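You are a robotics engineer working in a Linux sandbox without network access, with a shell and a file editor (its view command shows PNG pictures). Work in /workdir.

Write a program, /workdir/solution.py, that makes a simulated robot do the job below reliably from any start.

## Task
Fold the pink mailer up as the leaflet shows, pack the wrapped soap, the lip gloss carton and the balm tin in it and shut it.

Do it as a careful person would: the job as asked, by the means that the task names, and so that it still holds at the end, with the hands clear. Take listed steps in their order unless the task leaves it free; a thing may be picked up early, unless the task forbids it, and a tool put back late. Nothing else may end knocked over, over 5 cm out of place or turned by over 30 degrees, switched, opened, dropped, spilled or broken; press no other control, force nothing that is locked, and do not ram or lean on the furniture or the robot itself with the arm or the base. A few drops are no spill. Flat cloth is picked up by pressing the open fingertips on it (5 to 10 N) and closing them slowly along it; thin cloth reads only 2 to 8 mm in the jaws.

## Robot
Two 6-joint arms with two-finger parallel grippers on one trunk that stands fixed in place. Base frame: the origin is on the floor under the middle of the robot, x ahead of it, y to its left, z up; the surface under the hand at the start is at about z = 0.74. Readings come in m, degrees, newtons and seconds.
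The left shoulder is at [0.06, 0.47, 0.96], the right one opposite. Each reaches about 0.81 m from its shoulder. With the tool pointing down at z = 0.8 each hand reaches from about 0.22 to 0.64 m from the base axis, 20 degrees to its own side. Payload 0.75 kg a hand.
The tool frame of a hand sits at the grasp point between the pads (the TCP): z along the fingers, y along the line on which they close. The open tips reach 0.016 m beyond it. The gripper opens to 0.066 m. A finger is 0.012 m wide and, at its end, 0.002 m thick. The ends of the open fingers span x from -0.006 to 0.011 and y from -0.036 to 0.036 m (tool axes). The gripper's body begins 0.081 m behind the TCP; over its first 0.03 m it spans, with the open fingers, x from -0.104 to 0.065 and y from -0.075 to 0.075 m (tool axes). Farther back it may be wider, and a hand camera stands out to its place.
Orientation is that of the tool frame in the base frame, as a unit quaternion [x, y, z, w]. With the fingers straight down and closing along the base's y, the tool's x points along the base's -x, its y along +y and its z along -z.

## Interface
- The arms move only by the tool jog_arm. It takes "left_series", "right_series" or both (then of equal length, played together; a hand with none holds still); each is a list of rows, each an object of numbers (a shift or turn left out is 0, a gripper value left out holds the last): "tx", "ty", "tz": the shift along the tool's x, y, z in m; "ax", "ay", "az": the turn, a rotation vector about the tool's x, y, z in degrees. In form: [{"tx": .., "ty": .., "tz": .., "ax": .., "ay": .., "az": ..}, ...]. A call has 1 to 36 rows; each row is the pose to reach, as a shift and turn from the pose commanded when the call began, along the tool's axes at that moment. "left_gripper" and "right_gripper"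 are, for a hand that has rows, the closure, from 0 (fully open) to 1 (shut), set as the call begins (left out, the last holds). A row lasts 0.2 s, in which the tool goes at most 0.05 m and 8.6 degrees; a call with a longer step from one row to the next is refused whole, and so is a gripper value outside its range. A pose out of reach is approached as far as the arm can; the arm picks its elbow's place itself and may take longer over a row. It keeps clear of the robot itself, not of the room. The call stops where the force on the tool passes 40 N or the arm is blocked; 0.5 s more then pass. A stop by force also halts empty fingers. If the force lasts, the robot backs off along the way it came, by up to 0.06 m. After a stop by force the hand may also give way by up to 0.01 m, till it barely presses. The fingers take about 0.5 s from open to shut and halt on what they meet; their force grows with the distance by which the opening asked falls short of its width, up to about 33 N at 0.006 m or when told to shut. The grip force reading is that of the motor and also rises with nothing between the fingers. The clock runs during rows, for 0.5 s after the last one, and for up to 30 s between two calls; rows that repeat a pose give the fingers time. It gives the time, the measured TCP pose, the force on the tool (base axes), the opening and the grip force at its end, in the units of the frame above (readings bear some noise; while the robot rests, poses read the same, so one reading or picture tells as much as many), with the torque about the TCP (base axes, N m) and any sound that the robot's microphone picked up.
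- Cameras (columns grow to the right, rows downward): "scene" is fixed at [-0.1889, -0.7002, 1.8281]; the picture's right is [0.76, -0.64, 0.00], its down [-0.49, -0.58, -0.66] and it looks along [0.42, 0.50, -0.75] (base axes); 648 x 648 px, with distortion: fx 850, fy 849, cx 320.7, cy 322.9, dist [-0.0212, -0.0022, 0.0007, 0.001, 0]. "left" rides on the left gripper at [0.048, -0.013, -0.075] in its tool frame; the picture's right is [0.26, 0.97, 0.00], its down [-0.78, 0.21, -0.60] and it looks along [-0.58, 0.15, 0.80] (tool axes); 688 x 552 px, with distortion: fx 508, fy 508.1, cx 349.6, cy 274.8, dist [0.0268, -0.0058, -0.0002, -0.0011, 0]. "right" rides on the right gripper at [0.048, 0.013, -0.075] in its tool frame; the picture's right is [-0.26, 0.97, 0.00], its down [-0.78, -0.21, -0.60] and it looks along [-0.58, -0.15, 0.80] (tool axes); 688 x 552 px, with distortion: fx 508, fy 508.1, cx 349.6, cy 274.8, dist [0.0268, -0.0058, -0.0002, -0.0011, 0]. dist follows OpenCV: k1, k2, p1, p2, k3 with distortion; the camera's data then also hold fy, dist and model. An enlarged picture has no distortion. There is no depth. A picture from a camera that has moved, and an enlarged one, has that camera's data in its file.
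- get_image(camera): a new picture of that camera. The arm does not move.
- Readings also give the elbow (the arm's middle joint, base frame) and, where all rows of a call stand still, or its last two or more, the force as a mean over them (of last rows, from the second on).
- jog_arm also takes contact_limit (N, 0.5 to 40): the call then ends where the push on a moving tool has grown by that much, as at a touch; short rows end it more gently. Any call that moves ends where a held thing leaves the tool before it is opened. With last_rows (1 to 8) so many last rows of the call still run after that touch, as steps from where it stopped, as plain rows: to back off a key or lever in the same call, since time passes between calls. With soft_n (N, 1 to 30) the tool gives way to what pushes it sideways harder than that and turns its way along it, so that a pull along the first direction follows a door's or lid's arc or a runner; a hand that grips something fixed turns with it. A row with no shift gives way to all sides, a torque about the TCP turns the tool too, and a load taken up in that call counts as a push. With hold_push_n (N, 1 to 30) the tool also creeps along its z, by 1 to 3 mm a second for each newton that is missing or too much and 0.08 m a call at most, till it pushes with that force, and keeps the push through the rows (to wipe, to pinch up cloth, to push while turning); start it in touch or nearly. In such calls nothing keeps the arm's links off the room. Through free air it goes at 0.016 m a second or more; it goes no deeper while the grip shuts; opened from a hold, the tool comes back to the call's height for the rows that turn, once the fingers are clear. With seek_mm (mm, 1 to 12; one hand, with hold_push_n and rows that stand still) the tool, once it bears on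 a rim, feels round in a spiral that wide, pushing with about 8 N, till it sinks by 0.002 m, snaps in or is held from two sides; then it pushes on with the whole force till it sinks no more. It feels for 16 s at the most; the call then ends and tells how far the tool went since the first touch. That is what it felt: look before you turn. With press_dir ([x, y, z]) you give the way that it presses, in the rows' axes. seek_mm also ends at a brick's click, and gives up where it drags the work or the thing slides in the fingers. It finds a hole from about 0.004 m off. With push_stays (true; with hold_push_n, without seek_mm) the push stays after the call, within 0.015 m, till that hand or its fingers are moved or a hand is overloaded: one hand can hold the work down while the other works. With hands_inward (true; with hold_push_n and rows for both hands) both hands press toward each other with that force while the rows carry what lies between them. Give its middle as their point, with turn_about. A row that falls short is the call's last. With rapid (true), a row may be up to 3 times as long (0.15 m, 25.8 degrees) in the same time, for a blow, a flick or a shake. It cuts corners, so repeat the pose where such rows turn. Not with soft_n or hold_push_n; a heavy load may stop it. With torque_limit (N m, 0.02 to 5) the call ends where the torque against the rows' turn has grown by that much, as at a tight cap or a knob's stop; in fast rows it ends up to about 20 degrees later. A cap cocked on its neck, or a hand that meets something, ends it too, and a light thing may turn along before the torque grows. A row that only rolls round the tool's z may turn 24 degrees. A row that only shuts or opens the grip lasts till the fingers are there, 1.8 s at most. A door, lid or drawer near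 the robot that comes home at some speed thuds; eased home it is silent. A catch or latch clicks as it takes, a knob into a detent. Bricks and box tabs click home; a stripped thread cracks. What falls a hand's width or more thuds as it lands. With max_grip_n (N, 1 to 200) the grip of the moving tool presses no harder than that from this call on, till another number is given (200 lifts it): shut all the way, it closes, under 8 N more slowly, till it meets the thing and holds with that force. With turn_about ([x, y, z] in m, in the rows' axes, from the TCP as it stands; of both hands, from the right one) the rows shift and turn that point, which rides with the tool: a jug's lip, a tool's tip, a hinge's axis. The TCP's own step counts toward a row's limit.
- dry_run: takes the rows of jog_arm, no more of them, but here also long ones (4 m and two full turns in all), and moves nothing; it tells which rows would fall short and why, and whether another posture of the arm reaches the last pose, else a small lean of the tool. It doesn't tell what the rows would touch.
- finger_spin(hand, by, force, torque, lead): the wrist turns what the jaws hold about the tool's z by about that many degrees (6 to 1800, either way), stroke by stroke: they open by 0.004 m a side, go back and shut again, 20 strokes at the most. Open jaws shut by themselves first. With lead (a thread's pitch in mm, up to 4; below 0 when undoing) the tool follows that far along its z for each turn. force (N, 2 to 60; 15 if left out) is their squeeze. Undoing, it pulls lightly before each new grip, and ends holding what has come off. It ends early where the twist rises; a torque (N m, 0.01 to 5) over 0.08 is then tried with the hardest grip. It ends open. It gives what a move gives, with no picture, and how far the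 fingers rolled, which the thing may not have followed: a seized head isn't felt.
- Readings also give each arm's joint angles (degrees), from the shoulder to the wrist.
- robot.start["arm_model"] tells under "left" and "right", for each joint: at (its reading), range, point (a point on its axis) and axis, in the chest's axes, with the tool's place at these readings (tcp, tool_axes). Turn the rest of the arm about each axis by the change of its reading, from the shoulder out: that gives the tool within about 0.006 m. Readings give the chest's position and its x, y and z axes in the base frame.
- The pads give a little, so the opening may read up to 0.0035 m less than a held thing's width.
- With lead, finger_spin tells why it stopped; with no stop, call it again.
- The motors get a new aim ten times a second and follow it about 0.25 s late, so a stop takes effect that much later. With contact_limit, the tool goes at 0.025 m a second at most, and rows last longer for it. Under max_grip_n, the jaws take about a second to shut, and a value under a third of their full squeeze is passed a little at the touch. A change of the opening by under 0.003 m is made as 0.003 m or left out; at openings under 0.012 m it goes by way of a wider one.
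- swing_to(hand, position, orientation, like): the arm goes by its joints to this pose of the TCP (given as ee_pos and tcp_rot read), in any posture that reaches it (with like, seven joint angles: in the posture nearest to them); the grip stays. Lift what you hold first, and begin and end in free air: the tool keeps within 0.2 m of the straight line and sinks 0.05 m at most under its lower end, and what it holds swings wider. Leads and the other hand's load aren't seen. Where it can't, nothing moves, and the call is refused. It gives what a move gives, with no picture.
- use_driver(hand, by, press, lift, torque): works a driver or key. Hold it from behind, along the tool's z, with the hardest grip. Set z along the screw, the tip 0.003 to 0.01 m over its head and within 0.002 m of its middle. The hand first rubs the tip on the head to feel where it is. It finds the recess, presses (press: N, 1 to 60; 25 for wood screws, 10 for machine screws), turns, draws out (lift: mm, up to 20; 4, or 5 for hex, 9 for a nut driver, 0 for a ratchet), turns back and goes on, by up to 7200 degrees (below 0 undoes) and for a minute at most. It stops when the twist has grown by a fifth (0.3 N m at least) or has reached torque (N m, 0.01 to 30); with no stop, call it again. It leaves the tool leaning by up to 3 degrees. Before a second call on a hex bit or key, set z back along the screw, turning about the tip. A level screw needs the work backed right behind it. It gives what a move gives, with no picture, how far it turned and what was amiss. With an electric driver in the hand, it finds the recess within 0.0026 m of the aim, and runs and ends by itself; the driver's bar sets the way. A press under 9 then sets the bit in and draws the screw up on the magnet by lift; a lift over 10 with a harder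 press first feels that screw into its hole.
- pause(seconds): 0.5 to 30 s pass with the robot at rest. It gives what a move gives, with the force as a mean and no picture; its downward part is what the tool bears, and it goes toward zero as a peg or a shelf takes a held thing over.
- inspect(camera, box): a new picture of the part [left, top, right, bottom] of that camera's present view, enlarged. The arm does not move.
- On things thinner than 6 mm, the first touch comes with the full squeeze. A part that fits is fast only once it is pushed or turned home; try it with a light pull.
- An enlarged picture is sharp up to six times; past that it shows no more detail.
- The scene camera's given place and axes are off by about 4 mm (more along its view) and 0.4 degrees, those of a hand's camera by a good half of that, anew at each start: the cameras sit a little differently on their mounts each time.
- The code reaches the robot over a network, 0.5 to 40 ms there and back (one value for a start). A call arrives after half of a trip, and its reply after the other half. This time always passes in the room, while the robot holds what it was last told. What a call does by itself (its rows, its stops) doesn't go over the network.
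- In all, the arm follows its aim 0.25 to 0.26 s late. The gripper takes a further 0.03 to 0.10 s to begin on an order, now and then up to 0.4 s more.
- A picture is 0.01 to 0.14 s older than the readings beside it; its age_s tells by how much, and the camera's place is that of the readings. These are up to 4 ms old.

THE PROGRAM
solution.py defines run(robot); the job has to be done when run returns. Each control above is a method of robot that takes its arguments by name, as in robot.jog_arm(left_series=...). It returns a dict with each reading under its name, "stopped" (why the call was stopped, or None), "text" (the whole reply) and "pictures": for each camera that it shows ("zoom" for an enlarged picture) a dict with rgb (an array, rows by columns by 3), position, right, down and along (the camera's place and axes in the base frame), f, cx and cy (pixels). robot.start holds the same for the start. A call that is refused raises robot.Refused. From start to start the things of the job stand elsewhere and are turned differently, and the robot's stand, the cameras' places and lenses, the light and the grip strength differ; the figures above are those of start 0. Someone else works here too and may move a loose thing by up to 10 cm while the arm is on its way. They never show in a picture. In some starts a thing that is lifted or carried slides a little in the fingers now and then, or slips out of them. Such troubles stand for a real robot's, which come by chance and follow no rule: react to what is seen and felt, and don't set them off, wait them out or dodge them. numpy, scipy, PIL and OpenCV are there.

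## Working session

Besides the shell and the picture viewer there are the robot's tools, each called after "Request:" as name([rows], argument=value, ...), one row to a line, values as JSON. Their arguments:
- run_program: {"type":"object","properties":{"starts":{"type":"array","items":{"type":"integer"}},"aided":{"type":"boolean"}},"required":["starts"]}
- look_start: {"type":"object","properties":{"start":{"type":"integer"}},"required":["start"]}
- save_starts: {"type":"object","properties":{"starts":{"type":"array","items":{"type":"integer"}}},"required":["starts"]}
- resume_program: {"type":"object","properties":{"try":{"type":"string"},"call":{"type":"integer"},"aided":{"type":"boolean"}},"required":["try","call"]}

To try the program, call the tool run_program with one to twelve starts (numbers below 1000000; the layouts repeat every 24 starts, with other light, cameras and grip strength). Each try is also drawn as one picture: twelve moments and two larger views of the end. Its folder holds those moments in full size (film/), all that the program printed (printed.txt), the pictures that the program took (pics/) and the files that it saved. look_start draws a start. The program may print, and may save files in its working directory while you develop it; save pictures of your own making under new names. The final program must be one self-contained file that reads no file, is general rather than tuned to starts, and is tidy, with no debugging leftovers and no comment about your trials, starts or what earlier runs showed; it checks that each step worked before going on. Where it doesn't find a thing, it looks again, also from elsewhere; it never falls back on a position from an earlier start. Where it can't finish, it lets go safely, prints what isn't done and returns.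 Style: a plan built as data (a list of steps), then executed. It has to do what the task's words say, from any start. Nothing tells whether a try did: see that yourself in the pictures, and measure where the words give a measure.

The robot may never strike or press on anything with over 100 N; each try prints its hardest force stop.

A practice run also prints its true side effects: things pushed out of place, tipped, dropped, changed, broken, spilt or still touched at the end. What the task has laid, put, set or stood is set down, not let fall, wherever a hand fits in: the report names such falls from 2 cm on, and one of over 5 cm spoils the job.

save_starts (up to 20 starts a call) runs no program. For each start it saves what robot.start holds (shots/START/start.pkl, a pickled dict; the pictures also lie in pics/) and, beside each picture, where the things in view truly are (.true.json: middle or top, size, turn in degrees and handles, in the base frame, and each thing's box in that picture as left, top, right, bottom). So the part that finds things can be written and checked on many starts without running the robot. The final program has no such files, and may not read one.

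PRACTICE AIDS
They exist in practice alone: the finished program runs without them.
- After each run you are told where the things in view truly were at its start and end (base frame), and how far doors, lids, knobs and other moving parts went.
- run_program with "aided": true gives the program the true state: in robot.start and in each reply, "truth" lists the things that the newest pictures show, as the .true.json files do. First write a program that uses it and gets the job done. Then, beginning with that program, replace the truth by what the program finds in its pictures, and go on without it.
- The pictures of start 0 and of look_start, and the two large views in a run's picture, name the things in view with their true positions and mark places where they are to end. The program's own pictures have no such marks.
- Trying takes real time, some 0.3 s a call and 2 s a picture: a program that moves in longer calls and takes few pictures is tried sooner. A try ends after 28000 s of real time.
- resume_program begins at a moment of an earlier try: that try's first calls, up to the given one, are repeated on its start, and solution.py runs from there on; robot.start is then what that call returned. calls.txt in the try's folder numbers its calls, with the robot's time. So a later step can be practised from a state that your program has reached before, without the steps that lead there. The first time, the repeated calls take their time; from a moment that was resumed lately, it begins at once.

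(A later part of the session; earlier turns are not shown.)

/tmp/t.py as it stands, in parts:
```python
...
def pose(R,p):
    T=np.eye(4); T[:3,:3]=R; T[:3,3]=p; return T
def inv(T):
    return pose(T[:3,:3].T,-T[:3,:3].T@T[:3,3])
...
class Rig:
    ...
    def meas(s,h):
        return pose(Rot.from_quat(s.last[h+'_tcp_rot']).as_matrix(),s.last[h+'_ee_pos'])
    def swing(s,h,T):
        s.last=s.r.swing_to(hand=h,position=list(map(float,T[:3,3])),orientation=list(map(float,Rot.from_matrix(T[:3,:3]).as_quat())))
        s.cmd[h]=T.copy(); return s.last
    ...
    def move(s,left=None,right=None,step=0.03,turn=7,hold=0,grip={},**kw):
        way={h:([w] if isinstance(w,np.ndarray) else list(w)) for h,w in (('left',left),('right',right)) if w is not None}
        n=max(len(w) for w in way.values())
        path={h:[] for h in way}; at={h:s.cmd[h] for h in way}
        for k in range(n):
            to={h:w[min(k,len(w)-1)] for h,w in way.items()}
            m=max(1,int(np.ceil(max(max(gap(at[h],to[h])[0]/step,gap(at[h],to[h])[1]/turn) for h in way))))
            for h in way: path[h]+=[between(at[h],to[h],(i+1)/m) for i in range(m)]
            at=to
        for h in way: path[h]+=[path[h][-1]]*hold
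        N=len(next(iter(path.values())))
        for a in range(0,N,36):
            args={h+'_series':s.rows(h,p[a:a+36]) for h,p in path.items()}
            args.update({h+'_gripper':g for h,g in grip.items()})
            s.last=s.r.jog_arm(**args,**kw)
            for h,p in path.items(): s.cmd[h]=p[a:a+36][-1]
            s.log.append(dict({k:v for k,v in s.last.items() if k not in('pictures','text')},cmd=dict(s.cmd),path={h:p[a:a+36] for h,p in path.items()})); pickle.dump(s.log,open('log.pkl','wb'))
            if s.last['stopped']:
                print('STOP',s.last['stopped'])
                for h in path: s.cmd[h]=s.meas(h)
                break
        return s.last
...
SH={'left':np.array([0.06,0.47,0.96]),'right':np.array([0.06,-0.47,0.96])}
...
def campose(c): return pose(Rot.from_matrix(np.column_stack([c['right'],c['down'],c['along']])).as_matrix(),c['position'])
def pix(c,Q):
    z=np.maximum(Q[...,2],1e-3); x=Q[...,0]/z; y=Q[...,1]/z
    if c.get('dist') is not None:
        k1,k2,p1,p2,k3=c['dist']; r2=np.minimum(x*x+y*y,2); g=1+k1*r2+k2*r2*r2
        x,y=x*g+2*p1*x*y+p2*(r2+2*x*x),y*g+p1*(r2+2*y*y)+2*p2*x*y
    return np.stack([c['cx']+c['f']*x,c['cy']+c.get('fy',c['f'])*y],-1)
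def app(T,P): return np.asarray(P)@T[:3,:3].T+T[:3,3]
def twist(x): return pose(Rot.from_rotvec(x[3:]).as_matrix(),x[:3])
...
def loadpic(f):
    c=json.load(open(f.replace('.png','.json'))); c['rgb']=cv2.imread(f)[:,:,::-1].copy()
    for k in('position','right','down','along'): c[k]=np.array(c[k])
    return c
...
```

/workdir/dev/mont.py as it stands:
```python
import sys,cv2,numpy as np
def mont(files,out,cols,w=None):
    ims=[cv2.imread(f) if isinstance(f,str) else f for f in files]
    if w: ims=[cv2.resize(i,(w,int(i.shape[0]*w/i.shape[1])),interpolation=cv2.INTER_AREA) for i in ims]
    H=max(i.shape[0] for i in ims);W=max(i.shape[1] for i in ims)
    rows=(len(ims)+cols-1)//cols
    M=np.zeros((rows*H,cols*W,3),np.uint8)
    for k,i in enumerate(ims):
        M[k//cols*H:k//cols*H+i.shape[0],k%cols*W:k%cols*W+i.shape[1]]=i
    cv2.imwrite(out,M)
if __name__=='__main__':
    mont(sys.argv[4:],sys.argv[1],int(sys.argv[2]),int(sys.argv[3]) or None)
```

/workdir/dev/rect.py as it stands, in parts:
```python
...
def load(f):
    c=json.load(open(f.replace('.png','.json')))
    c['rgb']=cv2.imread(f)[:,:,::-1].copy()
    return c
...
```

```bash
cd /workdir
cat dev/base0.py dev/vis0.py - > /tmp/t.py <<'E'
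import sys; sys.path.insert(0,'dev')
from mont import mont
np.set_printoptions(suppress=True,linewidth=200,precision=2)
ims=[]
for s in (6,21,9):
    c=loadpic(f'shots/{s}/pics/000_left.png'); im=((c['rgb'][:,:,::-1]/255.)**0.5*255).astype(np.uint8)
    for x0,y0 in ((100,80),(470,160)):
        a=cv2.resize(im[y0:y0+160,x0:x0+160],None,fx=3,fy=3,interpolation=cv2.INTER_CUBIC)
        for k in range(0,160,20):
            cv2.putText(a,str(x0+k),(k*3,10),0,0.35,(255,0,0)); cv2.putText(a,str(y0+k),(0,k*3+4),0,0.35,(255,0,0)); a[k*3,::6]=(255,0,0); a[::6,k*3]=(255,0,0)
        ims.append(a)
mont(ims[:3]+ims[3:4],'out/m.png',4,400)
for s in range(4):
  d=pickle.load(open(f'shots/{s}/start.pkl','rb'))
  for h in SH:
    M=pose(Rot.from_quat(d[h+'_tcp_rot']).as_matrix(),d[h+'_ee_pos']); X=inv(M)@campose(d['pictures'][h]); p=d['pictures'][h]
    print(s,h,X[:3,3]*1000,Rot.from_matrix(X[:3,:3]).as_rotvec(degrees=True),p['f'],p['cx'],p['cy'],p['dist'],p['rgb'].shape,d[h+'_opening'])
E
python3 /tmp/t.py
```

```text
0 left [ 48.25 -13.55 -75.01] [-31.15 -23.83  72.45] 508.0 349.6 274.8 [ 0.03 -0.01 -0.   -0.    0.  ] (552, 688, 3) 0.066
0 right [ 48.83  12.14 -76.23] [-25.56 -33.19 100.8 ] 508.0 349.6 274.8 [ 0.03 -0.01 -0.   -0.    0.  ] (552, 688, 3) 0.066
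1 left [ 47.44 -13.54 -74.82] [-31.14 -23.96  72.4 ] 508.0 349.6 274.8 [ 0.03 -0.01 -0.   -0.    0.  ] (552, 688, 3) 0.066
1 right [ 47.73  11.44 -76.14] [-25.61 -33.33 100.81] 508.0 349.6 274.8 [ 0.03 -0.01 -0.   -0.    0.  ] (552, 688, 3) 0.066
2 left [ 47.67 -11.9  -74.72] [-31.21 -24.04  72.35] 508.0 349.6 274.8 [ 0.03 -0.01 -0.   -0.    0.  ] (552, 688, 3) 0.066
2 right [ 46.83  13.73 -75.86] [-25.63 -33.35 100.78] 508.0 349.6 274.8 [ 0.03 -0.01 -0.   -0.    0.  ] (552, 688, 3) 0.066
3 left [ 48.05 -13.95 -74.31] [-31.33 -23.88  72.39] 508.0 349.6 274.8 [ 0.03 -0.01 -0.   -0.    0.  ] (552, 688, 3) 0.066
3 right [ 48.43  11.43 -76.33] [-25.68 -33.27 100.84] 508.0 349.6 274.8 [ 0.03 -0.01 -0.   -0.    0.  ] (552, 688, 3) 0.066
```

View /workdir/out/m.png

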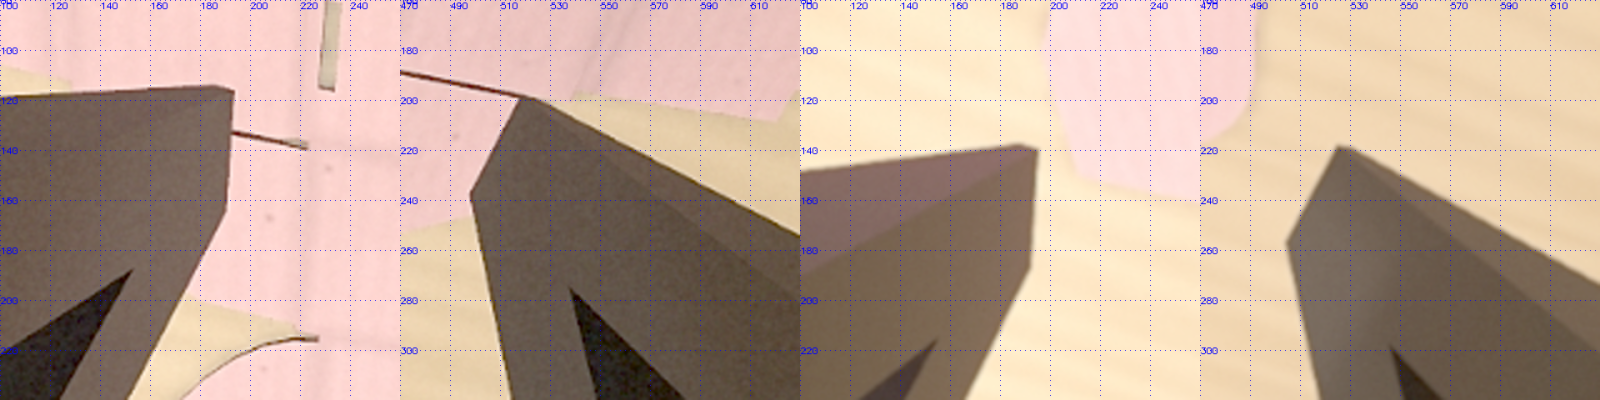

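```bash
cd /workdir; cat dev/base0.py dev/vis0.py - > /tmp/t.py <<'E'
np.set_printoptions(suppress=True,linewidth=200,precision=3)
def fpts(m,op=0.066):
    xa,xb,zt,t,s1,s2,s3,s4=m; P=[];Dn=[];Nn=[]
    for sg in(-1,1):
        y=op/2*1000
        for k in np.linspace(0.15,0.85,8): P.append((xa+(xb-xa)*k,sg*y,zt)); Dn.append((1,0,0))
        for d in np.linspace(2,16,8):
            P.append((xb-s1*d,sg*(y+s2*d),zt-d)); Dn.append((-s1,sg*s2,-1))
            P.append((xa+s3*d,sg*(y+t+s4*d),zt-d)); Dn.append((s3,sg*s4,-1))
    P=np.array(P)/1000; C=np.array([(0.002,np.sign(p[1])*(op/2+0.001),0.006) for p in P])
    return P,np.array(Dn,float),C
def find(c,X,m,rg):
    P,D,C=fpts(m); Ti=inv(X); p=pix(c,app(Ti,P)); t=pix(c,app(Ti,P+1e-4*D))-p; t/=np.linalg.norm(t,axis=1)[:,None]
    n=np.column_stack([t[:,1],-t[:,0]]); n*=np.sign(((p-pix(c,app(Ti,C)))*n).sum(1))[:,None]
    val=cv2.GaussianBlur(c['rgb'].astype(np.float32).mean(2),(0,0),0.8)
    s=np.arange(-rg,rg+.01,0.25); g=(p[:,None]+s[None,:,None]*n[:,None]).astype(np.float32)
    a=cv2.remap(val,g[...,0],g[...,1],cv2.INTER_CUBIC,borderMode=cv2.BORDER_REPLICATE)
    d=ndimage.gaussian_filter1d(a,3,axis=1,order=1)/(ndimage.minimum_filter1d(a,25,axis=1)+40); k=d.argmax(1)
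    return p+s[k][:,None]*n,n,d.max(1)>0.015
m=np.array([8,-3,16,1.5,0.36,0.07,0.36,0.4]); D=[]
for s in range(24):
  d=pickle.load(open(f'shots/{s}/start.pkl','rb'))
  for h in SH:
    M=pose(Rot.from_quat(d[h+'_tcp_rot']).as_matrix(),d[h+'_ee_pos']); D.append(dict(c=d['pictures'][h],X=inv(M)@campose(d['pictures'][h]),x=np.zeros(6),h=h))
def res1(o,x,m,sc):
    r=((pix(o['c'],app(inv(o['X']@twist(x)),fpts(m)[0]))-o['e'])*o['n']).sum(1)*o['ok']/sc
    return np.r_[np.sign(r)*np.sqrt(np.log1p(r*r)),x[:3]/0.0025,x[3:]/0.004]
from scipy.sparse import lil_matrix
for rg in (40,25,12,6,4,3):
    sc=max(rg/6,0.5)
    for o in D:
        o['e'],o['n'],o['ok']=find(o['c'],o['X']@twist(o['x']),m,rg)
        o['x']=least_squares(lambda x:res1(o,x,m,sc),o['x'],x_scale=[.002]*3+[.004]*3).x
    if rg<30:
        S=lil_matrix((54*len(D),8+6*len(D))); S[:,:8]=1
        for i in range(len(D)): S[54*i:54*i+54,8+6*i:14+6*i]=1
        z=least_squares(lambda z:np.concatenate([res1(o,z[8+6*i:14+6*i],z[:8],sc) for i,o in enumerate(D)]),np.r_[m,np.concatenate([o['x'] for o in D])],jac_sparsity=S,x_scale='jac',max_nfev=30).x
        m=z[:8]
        for i,o in enumerate(D): o['x']=z[8+6*i:14+6*i]
    print(rg,m)
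for h in SH:
    A=np.array([o['x'] for o in D if o['h']==h])*1000; print(h,A.mean(0),A.std(0))
print([int((abs(res1(o,o['x'],m,0.5)[:48])[o['ok']]<0.8).sum()) for o in D])
for i in (2,3,18,19): print(D[i]['h'],D[i]['x']*1000)
E
time python3 /tmp/t.py
```

```text
40 [ 8.   -3.   16.    1.5   0.36  0.07  0.36  0.4 ]
25 [ 8.166 -1.473 15.868  3.87   0.354  0.097  0.195  0.474]
12 [ 8.092 -1.611 15.899  2.717  0.352  0.096  0.208  0.407]
6 [ 8.056 -1.61  15.892  2.875  0.353  0.096  0.208  0.412]
4 [ 8.06  -1.619 15.895  2.845  0.352  0.095  0.208  0.41 ]
3 [ 8.045 -1.618 15.895  2.894  0.352  0.095  0.209  0.408]
left [-0.034  0.043 -0.584 -0.217 -0.114 -0.406] [1.429 1.275 2.577 0.927 1.155 3.135]
right [ 0.671 -0.198  0.474  0.141  0.437  0.048] [1.828 1.483 2.661 1.182 1.445 1.968]
[48, 48, 48, 47, 47, 48, 48, 48, 48, 48, 48, 48, 48, 43, 48, 45, 48, 48, 48, 48, 48, 48, 48, 47, 48, 48, 48, 47, 48, 47, 47, 48, 48, 48, 48, 47, 46, 47, 48, 47, 48, 47, 48, 48, 48, 48, 48, 47]
left [ 0.573  1.637  4.901 -1.656  1.032 -2.744]
right [ 3.547 -0.056  3.494 -2.012  3.502 -0.866]
left [ 2.058 -0.963 -2.095 -0.343  0.538 -2.447]
right [ 4.059  1.165 -2.093  0.097  2.386  1.397]
real	0m10.451s
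user	0m10.507s
sys	0m0.100s
```

```bash
cd /workdir; mkdir -p src; cat > src/10_geometry.py <<'E'
import cv2
import numpy as np
from scipy import ndimage
from scipy.optimize import least_squares
from scipy.spatial.transform import Rotation

# Lengths are in metres and angles in degrees unless a name says otherwise.
MM = 0.001
TABLE = 0.74
HANDS = ("left", "right")
EX, EY, EZ = np.eye(3)


class Trouble(Exception):
    """A step that could not be done."""


# ---------------------------------------------------------------- geometry

def unit(v):
    v = np.asarray(v, float)
    return v / np.linalg.norm(v)


def turn(axis, degrees):
    return cv2.Rodrigues(np.asarray(axis, float) * np.radians(degrees))[0]


def pose(R, p=(0, 0, 0)):
    T = np.eye(4)
    T[:3, :3], T[:3, 3] = R, p
    return T


def shift(x=0.0, y=0.0, z=0.0):
    return pose(np.eye(3), (x, y, z))


def flat(x, y, yaw, z=0.0):
    return pose(turn(EZ, yaw), (x, y, z))


def yaw_of(T):
    return np.degrees(np.arctan2(T[1, 0], T[0, 0]))


def inv(T):
    return pose(T[:3, :3].T, -T[:3, :3].T @ T[:3, 3])


def apply(T, points):
    return np.asarray(points, float) @ T[:3, :3].T + T[:3, 3]


def twist(x):
    """The pose of a shift (m) and a rotation vector (radians)."""
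    return pose(cv2.Rodrigues(np.array(x[3:6], float))[0], x[:3])


def rotvec(R):
    return Rotation.from_matrix(R[:3, :3]).as_rotvec()


def apart(A, B):
    """Distance and angle between two poses."""
    cosine = (np.trace(A[:3, :3].T @ B[:3, :3]) - 1) / 2
    return np.linalg.norm(A[:3, 3] - B[:3, 3]), np.degrees(np.arccos(np.clip(cosine, -1, 1)))


def blend(A, B, s):
    R = A[:3, :3] @ cv2.Rodrigues(rotvec(A[:3, :3].T @ B[:3, :3]) * s)[0]
    return pose(R, A[:3, 3] * (1 - s) + B[:3, 3] * s)


def wrap(degrees, period=360):
    return (degrees + period / 2) % period - period / 2


def soften(r):
    """Residuals under a Cauchy loss."""
    return np.sign(r) * np.sqrt(np.log1p(r * r))


def facing(heading, tilt, roll=0.0):
    """Tool axes: fingers tilted from straight down toward a heading, then rolled.

    With no roll the jaws close along a level line and the camera is underneath."""
    return turn(EZ, heading) @ turn(EY, 180 - tilt) @ turn(EZ, roll)


E
cat > src/20_arm.py <<'E'
# ---------------------------------------------------------------- one arm

UPPER_ARM, FOREARM, WRIST_TO_TCP, ELBOW_BEND = 0.3059, 0.3, 0.1997, 11.23
JOINT_LOW = np.array([-172, -100, 16, -170, -100, -170.0])
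JOINT_HIGH = np.array([172, 67.5, 172, 170, 122, 170.0])
JOINT_FRICTION = np.array([0.2, 1.1, 0.5, 0.3, 0.3, 0.32])    # degrees of lag
JOINT_SAG = np.array([0.0, 0.2, 0.1, 0.6, 0.6, 0.0])          # degrees per N m
FULL_OPENING = 0.066
TIP_X, TIP_Z = 0.0032, 0.0159


def tip(finger=0, opening=FULL_OPENING):
    """The end of a finger (-1 or 1 along the tool's y; 0 is between them), in tool axes."""
    return np.array([TIP_X, finger * opening / 2, TIP_Z])


class Arm:
    """Kinematics of an arm, with what has been learnt of its offsets and friction."""

    def __init__(self, name):
        self.name = name
        self.sense = -1 if name == "left" else 1
        self.shoulder = np.array([0.06, -0.47 * self.sense, 0.96])
        self.offset = np.zeros(6)          # true joint angles less their readings
        self.camera = np.eye(4)            # the camera's true pose in the tool frame
        self.bias = np.zeros((2, 6))       # lag that the model misses, going down and up
        self.lead = np.zeros(6)            # the way that each joint was last driven
        self.joints = self.aim = self.command = None
        self.opening = FULL_OPENING

    def chain(self, q):
        """The joints' axes, points on them and the tool's pose."""
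        R1 = turn(EZ, self.sense * q[0])
        elbow = self.shoulder + R1 @ turn(EY, q[1] + ELBOW_BEND)[:, 2] * UPPER_ARM
        R2 = R1 @ turn(EY, q[1] + q[2])
        wrist = elbow + R2[:, 2] * FOREARM
        R3 = R2 @ turn(EZ, self.sense * q[3])
        R = R3 @ turn(EY, q[4]) @ turn(EZ, self.sense * q[5])
        axes = np.array([self.sense * EZ, R1[:, 1], R1[:, 1],
                         self.sense * R2[:, 2], R3[:, 1], self.sense * R[:, 2]])
        points = np.array([self.shoulder, self.shoulder, elbow, wrist, wrist, wrist])
        return axes, points, pose(R, wrist + R[:, 2] * WRIST_TO_TCP)

    def tool(self, q=None):
        return self.chain(self.joints if q is None else q)[2]

    def jacobian(self, q):
        """Shift of the TCP for a degree of each joint."""
        axes, points, T = self.chain(q)
        return np.cross(axes, T[:3, 3] - points).T * np.radians(1)

    def solve(self, T):
        """Joint angles for a tool pose, or None where it is out of reach."""
        w = T[:3, 3] - WRIST_TO_TCP * T[:3, 2] - self.shoulder
        d = np.linalg.norm(w)
        if not 0.05 < d < UPPER_ARM + FOREARM:
            return None
        heading = np.degrees(np.arctan2(w[1], w[0]))
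        bend = np.degrees(np.arccos((d * d - UPPER_ARM ** 2 - FOREARM ** 2) / (2 * UPPER_ARM * FOREARM)))
        lean = np.degrees(np.arctan2(np.hypot(w[0], w[1]), w[2])
                          - np.arccos((d * d + UPPER_ARM ** 2 - FOREARM ** 2) / (2 * UPPER_ARM * d)))
        R = (turn(EZ, heading) @ turn(EY, lean + bend)).T @ T[:3, :3]
        roll, pitch, spin = np.degrees([np.arctan2(R[1, 2], R[0, 2]), np.arccos(np.clip(R[2, 2], -1, 1)),
                                        np.arctan2(R[2, 1], -R[2, 0])])
        return np.array([self.sense * heading, lean - ELBOW_BEND, bend + ELBOW_BEND,
                         self.sense * roll, pitch, self.sense * spin])

    def margin(self, T):
        """Degrees that a pose leaves to the joints' limits and to a straight wrist."""
        q = self.solve(T)
        if q is None:
            return -90.0
        q = q - self.offset
        return min((q - JOINT_LOW).min(), (JOINT_HIGH - q).min(), q[4] - 8)

    def weight_torque(self, q):
        axes, points, T = self.chain(q)
        masses = ((0.79, 0.3 * points[1] + 0.7 * points[2], 1), (0.73, (points[2] + points[3]) / 2, 2),
                  (0.115, points[3] + 0.04 * T[:3, 2], 4), (0.6, apply(T, (-0.015, 0, -0.1)), 5))
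        torque = np.zeros(6)
        for mass, centre, last in masses:
            lever = centre - points[:last + 1]
            torque[:last + 1] += 9.81 * mass * (lever[:, 0] * axes[:last + 1, 1] - lever[:, 1] * axes[:last + 1, 0])
        return torque

    def order(self, q, lead):
        """The pose to command for the joints to come to rest at q when driven the ways of lead."""
        up = (lead + 1) / 2
        lag = JOINT_SAG * self.weight_torque(q) - JOINT_FRICTION * lead + self.bias[0] * (1 - up) + self.bias[1] * up
        return self.tool(q - self.offset - lag)

    def read(self, reply):
        """Take the joints from a reply, refined by the finer reading of the TCP."""
        q = np.array(reply[self.name + "_joint angles"], float)[[0, 1, 3, 4, 5, 6]]
        J = self.jacobian(q)
        miss = np.array(reply[self.name + "_ee_pos"]) - self.tool(q)[:3, 3]
        q += J.T @ np.linalg.solve(J @ J.T + np.eye(3) * (0.12 * MM / 0.05) ** 2, miss)
        self.joints = q + self.offset
        self.opening = reply[self.name + "_opening"]

    def rest(self):
        """The robot holds the arm where it is read."""
        self.command = self.tool(self.joints - self.offset)
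        self.aim, self.lead = self.joints.copy(), np.zeros(6)

    def learn(self, moved):
        """Take up the lag seen after a move through free air."""
        for j in np.flatnonzero((abs(self.lead) > 0.99) & moved):
            self.bias[int(self.lead[j] > 0), j] += np.clip(0.85 * (self.joints[j] - self.aim[j]), -0.6, 0.6)
        self.bias = np.clip(self.bias, -1.2, 1.2)


# ---------------------------------------------------------------- both arms

class Rig:
    """Moves both arms along paths of true tool poses."""

    def __init__(self, robot):
        self.robot = robot
        self.arms = {name: Arm(name) for name in HANDS}
        self.note(robot.start)
        for arm in self.arms.values():
            arm.rest()
            arm.camera = inv(arm.command) @ camera_pose(robot.start["pictures"][arm.name])

    def note(self, reply):
        self.reply = reply
        for arm in self.arms.values():
            arm.read(reply)

    def anchor(self):
        """Make the commanded poses known."""
        for arm in self.arms.values():
            self.note(self.robot.swing_to(
                hand=arm.name, position=arm.command[:3, 3].tolist(),
                orientation=Rotation.from_matrix(arm.command[:3, :3]).as_quat().tolist()))

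    def picture(self, camera):
        return self.robot.get_image(camera=camera)["pictures"][camera]

    def send(self, orders, jaws, **options):
        """Play commanded poses; tell whether they ran to their end."""
        count = len(next(iter(orders.values())))
        for first in range(0, count, 36):
            call = dict(options)
            for name, poses in orders.items():
                steps = [inv(self.arms[name].command) @ T for T in poses[first:first + 36]]
                call[name + "_series"] = [
                    dict(zip(("tx", "ty", "tz", "ax", "ay", "az"), [*S[:3, 3].tolist(), *np.degrees(rotvec(S)).tolist()]))
                    for S in steps]
                if name in jaws:
                    call[name + "_gripper"] = float(np.clip(1 - jaws[name] / FULL_OPENING, 0, 1))
            self.note(self.robot.jog_arm(**call))
            if self.reply["stopped"] and "commanded pose is now the measured" in self.reply["stopped"]:
                for arm in self.arms.values():
                    arm.rest()
                return False
            for name, poses in orders.items():
                self.arms[name].command = poses[first:first + 36][-1]
        return True

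    def play(self, tracks, jaws=None, wait=0, free=False, **options):
        """Follow rows of true joint angles, leading each joint by its friction."""
        jaws = jaws or {}
        arms = [self.arms[name] for name in set(tracks) | set(jaws)]
        count = max([len(rows) for rows in tracks.values()] + [1])
        before = {arm.name: arm.joints.copy() for arm in arms}
        orders = {arm.name: [arm.command] for arm in arms}
        for k in range(count):
            goals, leads = {}, {}
            for arm in arms:
                rows = tracks.get(arm.name, [arm.aim])
                goals[arm] = rows[min(k, len(rows) - 1)]
                leads[arm] = np.clip(arm.lead + (goals[arm] - arm.aim) / 0.04, -1, 1)
            if any((abs(leads[arm] - arm.lead) * JOINT_FRICTION)[:3].max() > 0.6 for arm in arms):
                self.extend(orders, {arm.name: arm.order(arm.aim, leads[arm]) for arm in arms})
            for arm in arms:
                arm.aim, arm.lead = goals[arm], leads[arm]
            self.extend(orders, {arm.name: arm.order(arm.aim, arm.lead) for arm in arms})
        done = self.send({name: poses[1:] + poses[-1:] * wait for name, poses in orders.items()}, jaws, **options)
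        if done and free:
            for arm in arms:
                arm.learn(abs(arm.joints - before[arm.name]) > 0.15)
        return done

    @staticmethod
    def extend(orders, poses):
        """Add one pose for each hand, in as many rows as the longest step needs."""
        gaps = [apart(orders[name][-1], T) for name, T in poses.items()]
        count = int(max(max(d / 0.047, a / 8.0) for d, a in gaps)) + 1
        for name, T in poses.items():
            last = orders[name][-1]
            orders[name] += [blend(last, T, (k + 1) / count) for k in range(count)]

    def reach(self, name, T):
        q = self.arms[name].solve(T)
        if q is None:
            raise Trouble(f"a pose is out of the {name} hand's reach")
        return q

    def line(self, ways, speed=0.05, **options):
        """Go straight through the poses given for each hand; the hands pass theirs together."""
        ways = {name: [way] if isinstance(way, np.ndarray) else list(way) for name, way in ways.items()}
        at = {name: self.arms[name].tool(self.arms[name].aim) for name in ways}
        tracks = {name: [] for name in ways}
        for k in range(max(map(len, ways.values()))):
            to = {name: way[min(k, len(way) - 1)] for name, way in ways.items()}
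            longest = max(max(d, a * 0.0015) for d, a in (apart(at[name], to[name]) for name in ways))
            count = int(longest / (0.2 * speed) + 0.8) or 1
            for name in ways:
                tracks[name] += [self.reach(name, blend(at[name], to[name], (i + 1) / count)) for i in range(count)]
            at = to
        return self.play(tracks, **options)

    def glide(self, ways, **options):
        """Go through the poses given for each hand by turning the joints evenly."""
        ways = {name: [way] if isinstance(way, np.ndarray) else list(way) for name, way in ways.items()}
        at = {name: self.arms[name].aim for name in ways}
        tracks = {name: [] for name in ways}
        legs = max(map(len, ways.values()))
        for k in range(legs):
            to = {name: self.reach(name, way[min(k, len(way) - 1)]) for name, way in ways.items()}
            count = int(max((abs(to[name] - at[name]) / (3.5, 3.5, 4.5, 6, 6, 7)).max() for name in ways)) + 1
            shares = list((np.arange(count) + 1) / count)
            if k == legs - 1:
                shares[-1:] = [1 - 0.4 / count, 1 - 0.1 / count, 1]
            for name in ways:
                tracks[name] += [at[name] + (to[name] - at[name]) * s for s in shares]
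            at = to
        return self.play(tracks, **{"free": True, **options})

    def settle(self, *names, within=0.6 * MM):
        """Correct hands that stand in free air until they are where they were sent."""
        for _ in range(4):
            orders = {}
            for arm in (self.arms[name] for name in names):
                miss, J = arm.aim - arm.joints, arm.jacobian(arm.aim)
                if np.linalg.norm(J @ miss) > within:
                    wrong = np.linalg.norm(J, axis=0) * abs(miss) > within / 3
                    arm.lead[wrong] = np.sign(miss[wrong])
                    orders[arm.name] = wrong
            if not orders:
                return
            self.play({name: [self.arms[name].aim] for name in orders})
            for name, wrong in orders.items():
                self.arms[name].learn(wrong)

    def jaws(self, openings, wait=3, **options):
        return self.play({}, jaws=openings, wait=wait, **options)


E
cat > src/30_camera.py <<'E'
# ---------------------------------------------------------------- cameras

def camera_pose(picture):
    R = np.column_stack([picture["right"], picture["down"], picture["along"]])
    return pose(Rotation.from_matrix(R).as_matrix(), picture["position"])


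def pixels(picture, points):
    """Where points, given in the camera's axes, lie in the picture."""
    depth = np.maximum(points[..., 2], 1e-3)
    x, y = points[..., 0] / depth, points[..., 1] / depth
    if picture.get("dist") is not None:
        k1, k2, p1, p2, _ = picture["dist"]
        r2 = np.minimum(x * x + y * y, 2)
        gain = 1 + k1 * r2 + k2 * r2 * r2
        x, y = (x * gain + 2 * p1 * x * y + p2 * (r2 + 2 * x * x),
                y * gain + p1 * (r2 + 2 * y * y) + 2 * p2 * x * y)
    return np.stack([picture["cx"] + picture["f"] * x, picture["cy"] + picture.get("fy", picture["f"]) * y], -1)


def sample(image, at):
    at = np.clip(at, -1e4, 1e4).astype(np.float32)
    return cv2.remap(image, at[..., 0], at[..., 1], cv2.INTER_LINEAR, borderMode=cv2.BORDER_REPLICATE)


def in_view(picture, at, border=3):
    height, width = picture["rgb"].shape[:2]
    return (at[..., 0] > border) & (at[..., 0] < width - 1 - border) & \
        (at[..., 1] > border) & (at[..., 1] < height - 1 - border)


def edge_normals(picture, T, points, along, inside):
    """Picture places of edge points and the normals there that lead away from the inside points."""
    at = pixels(picture, apply(T, points))
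    tangent = pixels(picture, apply(T, points + 1e-4 * along)) - at
    normal = tangent[:, ::-1] * (1, -1) / (np.linalg.norm(tangent, axis=1, keepdims=True) + 1e-12)
    return at, normal * np.sign(((at - pixels(picture, apply(T, inside))) * normal).sum(1, keepdims=True))


def finger_outline():
    """Points, directions and inner points of the open fingers' ends as the hand's camera sees them."""
    points, along = [], []
    for side in (-1, 1):
        for share, back in zip(np.linspace(0.15, 0.85, 8), np.linspace(2, 16, 8)):
            points += [(8.05 - 9.67 * share, side * 33, 15.9),
                       (-1.62 - 0.352 * back, side * (33 + 0.095 * back), 15.9 - back),
                       (8.05 + 0.209 * back, side * (35.9 + 0.408 * back), 15.9 - back)]
            along += [(1, 0, 0), (-0.352, side * 0.095, -1), (0.209, side * 0.408, -1)]
    points = np.array(points) * MM
    return points, np.array(along, float), np.sign(points) * (0, 0.034, 0) + (0.002, 0, 0.006)


def fit_mount(pictures, camera):
    """The camera's pose in the tool frame, from where the open fingers show in its pictures."""
    points, along, inside = finger_outline()
    greys = [cv2.GaussianBlur(p["rgb"].astype(np.float32).mean(2), (0, 0), 0.8) for p in pictures]
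    x = np.zeros(6)
    for span in (40, 25, 12, 6, 3):
        at, normal = edge_normals(pictures[0], inv(camera @ twist(x)), points, along, inside)
        steps = np.arange(-span, span + 0.01, 0.25)
        rise = 0
        for grey in greys:
            profile = sample(grey, at[:, None] + steps[:, None] * normal[:, None])
            rise += ndimage.gaussian_filter1d(profile, 3, order=1) / (ndimage.minimum_filter1d(profile, 25) + 40)
        seen = at + steps[rise.argmax(1), None] * normal

        def misses(x):
            across = ((pixels(pictures[0], apply(inv(camera @ twist(x)), points)) - seen) * normal).sum(1)
            return np.r_[soften(across / max(span / 6, 0.5)), x[:3] / 0.0025, x[3:] / 0.004]
        x = least_squares(misses, x, x_scale=0.003).x
    return camera @ twist(x)


def pink_map(picture):
    """A picture that is positive on the pink card, and the brightness as a share of the card's."""
    if "pink" not in picture:
        smooth = cv2.GaussianBlur(picture["rgb"].astype(np.float32), (0, 0), 0.8) + 8
        red, green, blue = np.moveaxis(smooth, 2, 0)
        hue, light = np.log(blue / green) + 0.9 * np.log(red / green), smooth.max(2)
        lit = light > 0.35 * np.percentile(light, 80)
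        wood = min(np.percentile(hue[lit], 15), -0.12)
        rosy = lit & (hue > max(wood + 0.3, 0.05))
        card = np.median(hue[rosy]) if rosy.sum() > 500 else 0.27
        light /= np.median(light[rosy]) if rosy.sum() > 500 else 200
        picture["hue"] = ((hue - wood) / (card - wood)).astype(np.float32)
        picture["light"] = light
        picture["pink"] = np.minimum(picture["hue"] - 0.6, light - 0.55).astype(np.float32)
    return picture["pink"], picture["light"]


E
cat > src/40_blank.py <<'E'
# ---------------------------------------------------------------- the flat blank
# The mailer's frame lies on the table under the middle of its floor: x (u) runs to the
# right along the front wall, y (v) toward the lid.

CARD = 3 * MM
HALF_OUTLINE = np.array([
    (0, -111), (6, -113), (9.5, -117), (11, -122), (90.6, -122), (90.6, -120.4), (120, -118.4), (145, -104.8),
    (145, -66.4), (141.4, -62.4), (141.4, -60.5), (156.4, -60.5), (156.4, -56.4), (224.4, -53.2), (224.4, -42),
    (227.5, -40), (227.5, -22), (224.4, -20), (224.4, 20), (227.5, 22), (227.5, 40), (224.4, 42), (224.4, 53.2),
    (156.4, 56.4), (156.4, 60.5), (141.4, 60.5), (141.4, 62.4), (145, 66.4), (145, 104.4), (120, 118.2),
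    (90.6, 120.2), (90.6, 122.6), (82, 122.6), (82, 125), (91, 126.6), (100, 131), (108.4, 137), (116.4, 144.6),
    (124.4, 154.4), (130.4, 162.6), (136, 173), (136, 211.6), (82, 230), (82, 237.2), (77.4, 237.2), (77.4, 273),
    (75.4, 281.6), (70.4, 288.8), (63.6, 293), (57, 294), (0, 294)]) * MM
OUTLINE = np.vstack([HALF_OUTLINE[:-1], (HALF_OUTLINE * (-1, 1))[:0:-1]])
SLOTS = [(np.array([(-2.3, -12.3), (-2.3, 12.3), (2.3, 12.3), (2.3, -12.3)]) + (u, v)) * MM
         for u in (-86.9, 86.9) for v in (-31, 31)]


def along_polygon(polygon, step, shortest=4 * MM):
    """Points spread over a polygon's sides, and the sides' directions."""
    points, along = [], []
    for a, b in zip(polygon, np.roll(polygon, -1, 0)):
        length = np.linalg.norm(b - a)
        if length >= shortest:
            count = max(1, int(length / step))
            points += [a + (b - a) * (k + 0.5) / count for k in range(count)]
            along += [(b - a) / length] * count
    return np.array(points), np.array(along)


def blank_edges():
    parts = [along_polygon(OUTLINE, 4 * MM)] + [along_polygon(slot, 8 * MM) for slot in SLOTS]
    points, along = (np.vstack(rows) for rows in zip(*parts))
    points, along = np.insert(points, 2, CARD, 1), np.insert(along, 2, 0, 1)
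    return points, along, points + np.cross(EZ, along) * MM


def match_blank(picture, T, span):
    """Find the blank's edges near where they would be with the blank at T in the camera's axes."""
    pink, light = pink_map(picture)
    points, along, inside = blank_edges()
    at, normal = edge_normals(picture, T, points, along, inside)
    steps = np.arange(-span, span + 0.01, 0.5 if span < 12 else 1)
    profile = sample(pink, at[:, None] + steps[:, None] * normal[:, None])
    leaves = (profile[:, :-1] > 0) & (profile[:, 1:] <= 0)
    where = steps[:-1] + (steps[1] - steps[0]) * profile[:, :-1] / np.where(leaves, -np.diff(profile), 1)
    if span > 8:
        leaves &= sample(light, at[:, None] + (where + 14)[..., None] * normal[:, None]) > 0.3
    nearest = np.arange(len(at)), np.where(leaves, abs(where), 1e9).argmin(1)
    found = leaves[nearest] & in_view(picture, at) & (apply(T, points)[:, 2] > 0.03)
    return points[found], (at + where[nearest][:, None] * normal)[found], normal[found]


def blank_misses(picture, T, match):
    points, seen, normal = match
    return ((pixels(picture, apply(T, points)) - seen) * normal).sum(1)


def fit_blank(picture, guess, slack=(0.02, 0.1), spans=(70, 50, 35, 20, 10, 5, 3)):
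    """The blank's pose in the camera's axes, and the edges that agree with it."""
    x = np.zeros(6)
    for span in spans:
        match = match_blank(picture, twist(x) @ guess, span)
        x = least_squares(lambda x: np.r_[soften(blank_misses(picture, twist(x) @ guess, match) / max(span / 6, 0.6)),
                                          x[:3] / slack[0], x[3:] / slack[1]],
                          x, max_nfev=15, x_scale=[0.01] * 3 + [0.05] * 3).x
    T = twist(x) @ guess
    good = abs(blank_misses(picture, T, match)) < 1.2
    return T, tuple(part[good] for part in match)


def table_view(picture, image, step=0.004, z=TABLE):
    """An image of a fixed camera, seen from straight above: rows along x, columns along y."""
    x, y = np.meshgrid(np.arange(0, 0.9, step), np.arange(-0.65, 0.7, step), indexing="ij")
    at = pixels(picture, apply(inv(camera_pose(picture)), np.stack([x, y, np.full_like(x, z)], -1)))
    return sample(image, at), in_view(picture, at, 0), (0, -0.65)


def find_blank(picture):
    """The flat blank's pose on the table in the scene picture, and the share of it that shows."""
    step = 0.004
    pink, light = pink_map(picture)
    score = np.where(pink > 0, 1.0, np.where((picture["hue"] < 0.35) & (light > 0.4), -1.0, 0)).astype(np.float32)
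    view, shown, corner = table_view(picture, score, step)
    view = cv2.copyMakeBorder(view * shown, 85, 85, 85, 85, cv2.BORDER_CONSTANT)
    best = (-1e9,)
    for yaw in range(-180, 180, 3):
        shape = np.zeros((171, 171), np.float32)
        corners = (OUTLINE @ turn(EZ, yaw)[:2, :2].T / step + 85)[:, ::-1]
        cv2.fillPoly(shape, [np.round(corners * 16).astype(np.int32)], 1, shift=4)
        fit = cv2.matchTemplate(view, 2 * shape - cv2.dilate(shape, np.ones((9, 9))), cv2.TM_CCORR) / shape.sum()
        row, column = np.unravel_index(fit.argmax(), fit.shape)
        best = max(best, (fit.max(), corner[0] + row * step, corner[1] + column * step, yaw))
    x, seeing = np.array(best[1:]), inv(camera_pose(picture))
    for span in (10, 6, 4, 3):
        match = match_blank(picture, seeing @ flat(*x, TABLE), span)
        if len(match[0]) < 30:
            return flat(*x, TABLE), 0.0
        x = least_squares(lambda x: soften(blank_misses(picture, seeing @ flat(*x, TABLE), match)),
                          x, x_scale=(0.01, 0.01, 3)).x
    return flat(*x, TABLE), (abs(blank_misses(picture, seeing @ flat(*x, TABLE), match)) < 1.5).sum() / len(blank_edges()[0])


def calibrate(arms, views, guess):
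    """Joint offsets of both arms and the blank's pose, from hand pictures of the flat blank.

    A view is an arm, its joint readings, and the blank's pose in that camera with its edges."""
    start = np.r_[guess[:2, 3], yaw_of(guess), TABLE]

    def misses(x, floor):
        out = [(x[:4] - start) / (0.012, 0.012, 1.5, 0.002), (x[4:].reshape(2, 6) / (2, 1.5, 1.5, 4, 4, 4)).ravel()]
        for arm, readings, seen, match in views:
            offset = x[4:10] if arm.name == "left" else x[10:]
            error = inv(seen) @ inv(arm.tool(readings + offset) @ arm.camera) @ flat(*x[:4])
            points = match[0]
            middle = points.mean(0)
            out.append(soften(np.r_[(apply(error, middle) - middle) / 0.0012, rotvec(error) / 0.004] / floor) * floor)
        return np.concatenate(out)
    x = np.r_[start, arms["left"].offset, arms["right"].offset]
    for floor in (20, 4, 2):
        x = least_squares(misses, x, args=(floor,), x_scale=np.r_[0.01, 0.01, 1, 0.01, np.ones(12)]).x
    spread = np.sqrt(np.mean(misses(x, 2)[16:] ** 2))
    return flat(*x[:4]), {"left": x[4:10], "right": x[10:]}, spread


E
cat src/[1-4]*.py - > /tmp/t.py <<'E'
import pickle,json,time
np.set_printoptions(suppress=True,linewidth=200,precision=2)
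t0=time.time()
for s in range(24):
    d=pickle.load(open(f'shots/{s}/start.pkl','rb')); t=json.load(open(f'shots/{s}/pics/000_scene.true.json'))['things'][0]
    B,sh=find_blank(d['pictures']['scene']); print(s,((B[:2,3]-t['centre'][:2])*1000).round(0),round(yaw_of(B)-t['yaw'],1),round(sh,2),end=' | ')
print(time.time()-t0)
E
python3 /tmp/t.py
```

```text
0 [-10.  -6.] 0.5 0.77 | 1 [  3. -22.] 0.1 0.72 | 2 [ 4. -2.] -0.2 0.9 | 3 [0. 4.] 0.6 0.82 | 4 [-1. -1.] -0.6 0.67 | 5 [-1. -1.] 0.1 0.44 | 6 [ 1. 12.] 0.4 0.65 | 7 [ 9. -8.] 0.3 0.75 | 8 [3. 6.] 0.2 0.52 | 9 [-4. -7.] 0.9 0.51 | 10 [1. 8.] 0.5 0.79 | 11 [4. 8.] 0.1 0.48 | 12 [-2.  7.] 0.7 0.6 | 13 [-5.  5.] -0.4 0.61 | 14 [-10.   3.] -0.0 0.64 | 15 [2. 3.] -0.6 0.89 | 16 [-1.  7.] 0.5 0.63 | 17 [-4.  2.] -0.4 0.5 | 18 [ 1. -2.] 0.1 0.85 | 19 [-1.  2.] -0.0 0.8 | 20 [-5. -4.] -0.4 0.5 | 21 [11.  2.] 0.3 0.73 | 22 [-12.   1.] 0.6 0.34 | 23 [9. 8.] 0.3 0.51 | 4.58932089805603
```

```bash
cd /workdir; cat > src/50_survey.py <<'E'
# ---------------------------------------------------------------- getting to know the place

def parked(name):
    return pose(facing(0, 0), (0.32, 0.47 if name == "left" else -0.42, 1.0))


def survey_poses(arm, blank):
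    """Poses of varied wrist angles from which a hand's camera sees the flat blank."""
    poses = []
    for swing, tilt, roll, u, v in ((-35, 35, -80, 0.08, 0.04), (-30, 20, -30, 0.02, -0.02), (0, 5, 10, 0.08, 0.1),
                                    (25, 40, 20, 0.04, 0.06), (35, 30, 80, 0.1, 0.02), (0, 35, 110, 0.06, 0.05)):
        target = apply(blank, (arm.sense * u, v, 0))
        bearing = np.degrees(np.arctan2(*(target - arm.shoulder)[1::-1]))
        options = []
        for more_tilt in (0, 10, 20, 30):
            for share in (1, 0.7, 0.4):
                R = facing(bearing + arm.sense * swing * share, tilt + more_tilt, arm.sense * roll * share)
                sight = R @ arm.camera[:3, 2]
                for distance in (0.22, 0.28, 0.36, 0.45):
                    T = pose(R, target - distance * sight - R @ arm.camera[:3, 3])
                    body = apply(T, [(0, 0, 0.016), (0, 0.08, -0.08), (0, -0.08, -0.08), (-0.11, 0, -0.1), (0.07, 0, -0.08)])
                    if arm.margin(T) > 8 and body[:, 2].min() > TABLE + 0.07 and body[:, 0].max() < 0.58 and \
                            (body[body[:, 0] < 0.23, 2] > 0.9).all():
                        options.append((more_tilt / 10 + 4 * (1 - share) + distance * 10, T))
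        if options:
            poses.append(min(options, key=lambda option: option[0])[1])
    return poses


def survey(rig):
    """Find the flat blank and calibrate both arms and their cameras on it."""
    rig.anchor()
    rig.glide({name: parked(name) for name in HANDS})
    scene = rig.picture("scene")
    blank, share = find_blank(scene)
    if share < 0.2:
        raise Trouble("the flat mailer was not found")
    views = []
    for name, arm in rig.arms.items():
        pictures, error = [], np.eye(4)
        for T in survey_poses(arm, blank):
            rig.glide({name: T})
            picture = rig.picture(name)
            seen, match = fit_blank(picture, inv(arm.tool() @ arm.camera) @ blank)
            pictures.append(picture)
            if len(match[0]) > 60:
                views.append((arm, arm.joints - arm.offset, seen, match))
        arm.camera = fit_mount(pictures, arm.camera)
        rig.glide({name: parked(name)})
    blank, offsets, spread = calibrate(rig.arms, views, blank)
    for name, arm in rig.arms.items():
        change = offsets[name] - arm.offset
        arm.offset, arm.aim, arm.joints = offsets[name], arm.aim + change, arm.joints + change
    return blank, scene, views, spread


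E
cat > dev/harness.py <<'E'
# ------------------------------------------------ development harness
import pickle, json, os, copy
np.set_printoptions(suppress=True, linewidth=200, precision=1)
class Spy:
    def __init__(s, robot, n=0):
        s._r=robot; s.n=n; s.start=robot.start; s.Refused=robot.Refused; s.T={}; s.log=[]; s._take(robot.start)
    def _take(s,r):
        s.now={t['name']:t for t in r.get('truth',[])}; s.T.update(s.now)
    def __getattr__(s,k):
        f=getattr(s._r,k)
        def g(**kw):
            s.n+=1
            r=f(**kw); s._take(r)
            if r.get('stopped'): P('STOP',s.n,r['stopped'][:90])
            if 'sound' in r.get('text','').lower() or 'heard' in r.get('text','').lower(): P('SOUND',s.n,[l for l in r['text'].split('\n') if 'sound' in l.lower() or 'heard' in l.lower()])
            return r
        return g
LOG=open('log.txt','w')
def P(*a,out=True):
    if out: print(*a)
    print(*a,file=LOG,flush=True)
def short(n): return ''.join(w[0] if w not in('wing','lid','top','tuck') else w[:2] for w in n.replace('pink mailer ','').split())
def true_angles(spy): return {short(n):v['now'] for n,v in spy.now.items() if 'now' in v}
def show(spy,tag='',out=True):
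    m=spy.now.get('pink mailer')
    P(f'#{spy.n}',tag,(m['centre'],m['yaw'],m['tilt']) if m else None,' '.join(f"{n}={v:.0f}" for n,v in sorted(true_angles(spy).items()) if abs(v)>0.9),out=out)
def true_box(spy):
    t=spy.now; m=t['pink mailer']
    loc={'right outer wall':(0.094,0),'left outer wall':(-0.094,0),'front wall':(0,-0.0595),'back wall':(0,0.0595)}
    A=[(0,0)];Bp=[m['centre'][:2]]
    for k,v in loc.items():
        if 'pink mailer '+k in t: A.append(v);Bp.append(t['pink mailer '+k]['pivot'][:2])
    A=np.array(A);Bp=np.array(Bp);a=A-A.mean(0);b=Bp-Bp.mean(0)
    yaw=np.degrees(np.arctan2((a[:,0]*b[:,1]-a[:,1]*b[:,0]).sum(),(a*b).sum())) if len(A)>3 else m['yaw']
    return flat(*(Bp.mean(0)-turn(EZ,yaw)[:2,:2]@A.mean(0)),yaw,0.74)
def save(name,spy,obj):
    rig=obj if isinstance(obj,Rig) else obj.rig
    r=rig.robot; rig.robot=None; rep=rig.reply; rig.reply={k:v for k,v in rep.items() if k!='pictures'}
    def plain(o):
        if isinstance(o,(Rig,Arm)) or type(o).__name__ in('Job','Mailer'): return ('OBJ',type(o).__name__,{k:plain(v) for k,v in o.__dict__.items()})
        if isinstance(o,dict): return {k:plain(v) for k,v in o.items()}
        return o
    pickle.dump((spy.n,plain(obj)),open(f'ck_{name}.pkl','wb')); rig.robot=r; rig.reply=rep
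    P('CK',name,spy.n)
def load(path,robot=None):
    n,o=pickle.load(open('/workdir/runs/'+path,'rb'))
    def build(o):
        if isinstance(o,tuple) and len(o)==3 and isinstance(o[0],str) and o[0]=='OBJ':
            x=object.__new__(globals()[o[1]]); x.__dict__.update({k:build(v) for k,v in o[2].items()}); return x
        if isinstance(o,dict): return {k:build(v) for k,v in o.items()}
        return o
    o=build(o)
    if robot is None: return o
    spy=Spy(robot,n); (o if isinstance(o,Rig) else o.rig).robot=spy
    return spy,o
def miss(rig,h):
    a=rig.arms[h]; return (a.tool()[:3,3]-a.tool(a.aim)[:3,3])*1000
def put(R,p,point):
    return pose(R,np.asarray(p,float)-R@point)
E
cat > dev/mk.sh <<'E'
#!/bin/bash
# usage: dev/mk.sh < experiment  -> solution.py
cd /workdir; cat src/[1-8]*.py dev/harness.py - > solution.py; python3 -m py_compile solution.py
E
chmod +x dev/mk.sh; dev/mk.sh <<'E'
def run(robot):
    spy=Spy(robot); rig=Rig(spy); Bt=true_box(spy)
    B,scene,views,spread=survey(rig); rig.B=B
    P('B err',(B[:3,3]-Bt[:3,3])*1000,round(yaw_of(B)-yaw_of(Bt),2),'spread',round(spread,2),[len(v[3][0]) for v in views])
    for a in rig.arms.values(): P(a.offset,a.bias.ravel())
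    save('cal',spy,rig)
    L=rig.arms['left']
    for h,R,p in (('left',facing(0,45,90),(-0.235,0,0.02)),('left',facing(60,30,90),(-0.05,-0.13,0.05)),('left',facing(-20,10,0),(-0.05,0.1,0.05)),('right',facing(180,45,-90),(0.235,0,0.02)),('right',facing(170,40,0),(0.1,0,0.04))):
        a=rig.arms[h]; T=B@put(R,p,tip(-a.sense*-1 if abs(R[2,1])>0.2 else 0))
        if a.margin(T)<0: P('skip'); continue
        if h=='right': rig.glide({'left':parked('left')})
        rig.glide({h:shift(z=0.04)@T}); m0=miss(rig,h); rig.line({h:T},free=True); m1=miss(rig,h); n=spy.n; rig.settle(h); m2=miss(rig,h)
        pic=rig.picture(h); seen,match=fit_blank(pic,inv(a.tool()@a.camera)@B,spans=(20,10,5,3))
        tr=B@inv(seen)@inv(a.camera); P(h,m0,m1,m2,spy.n-n-1,'vis',(tr[:3,3]-a.tool()[:3,3])*1000,round(apart(tr,a.tool())[1],2),len(match[0]))
        rig.line({h:shift(z=0.06)@T},speed=0.1)
E
```

```text
(no output)
```

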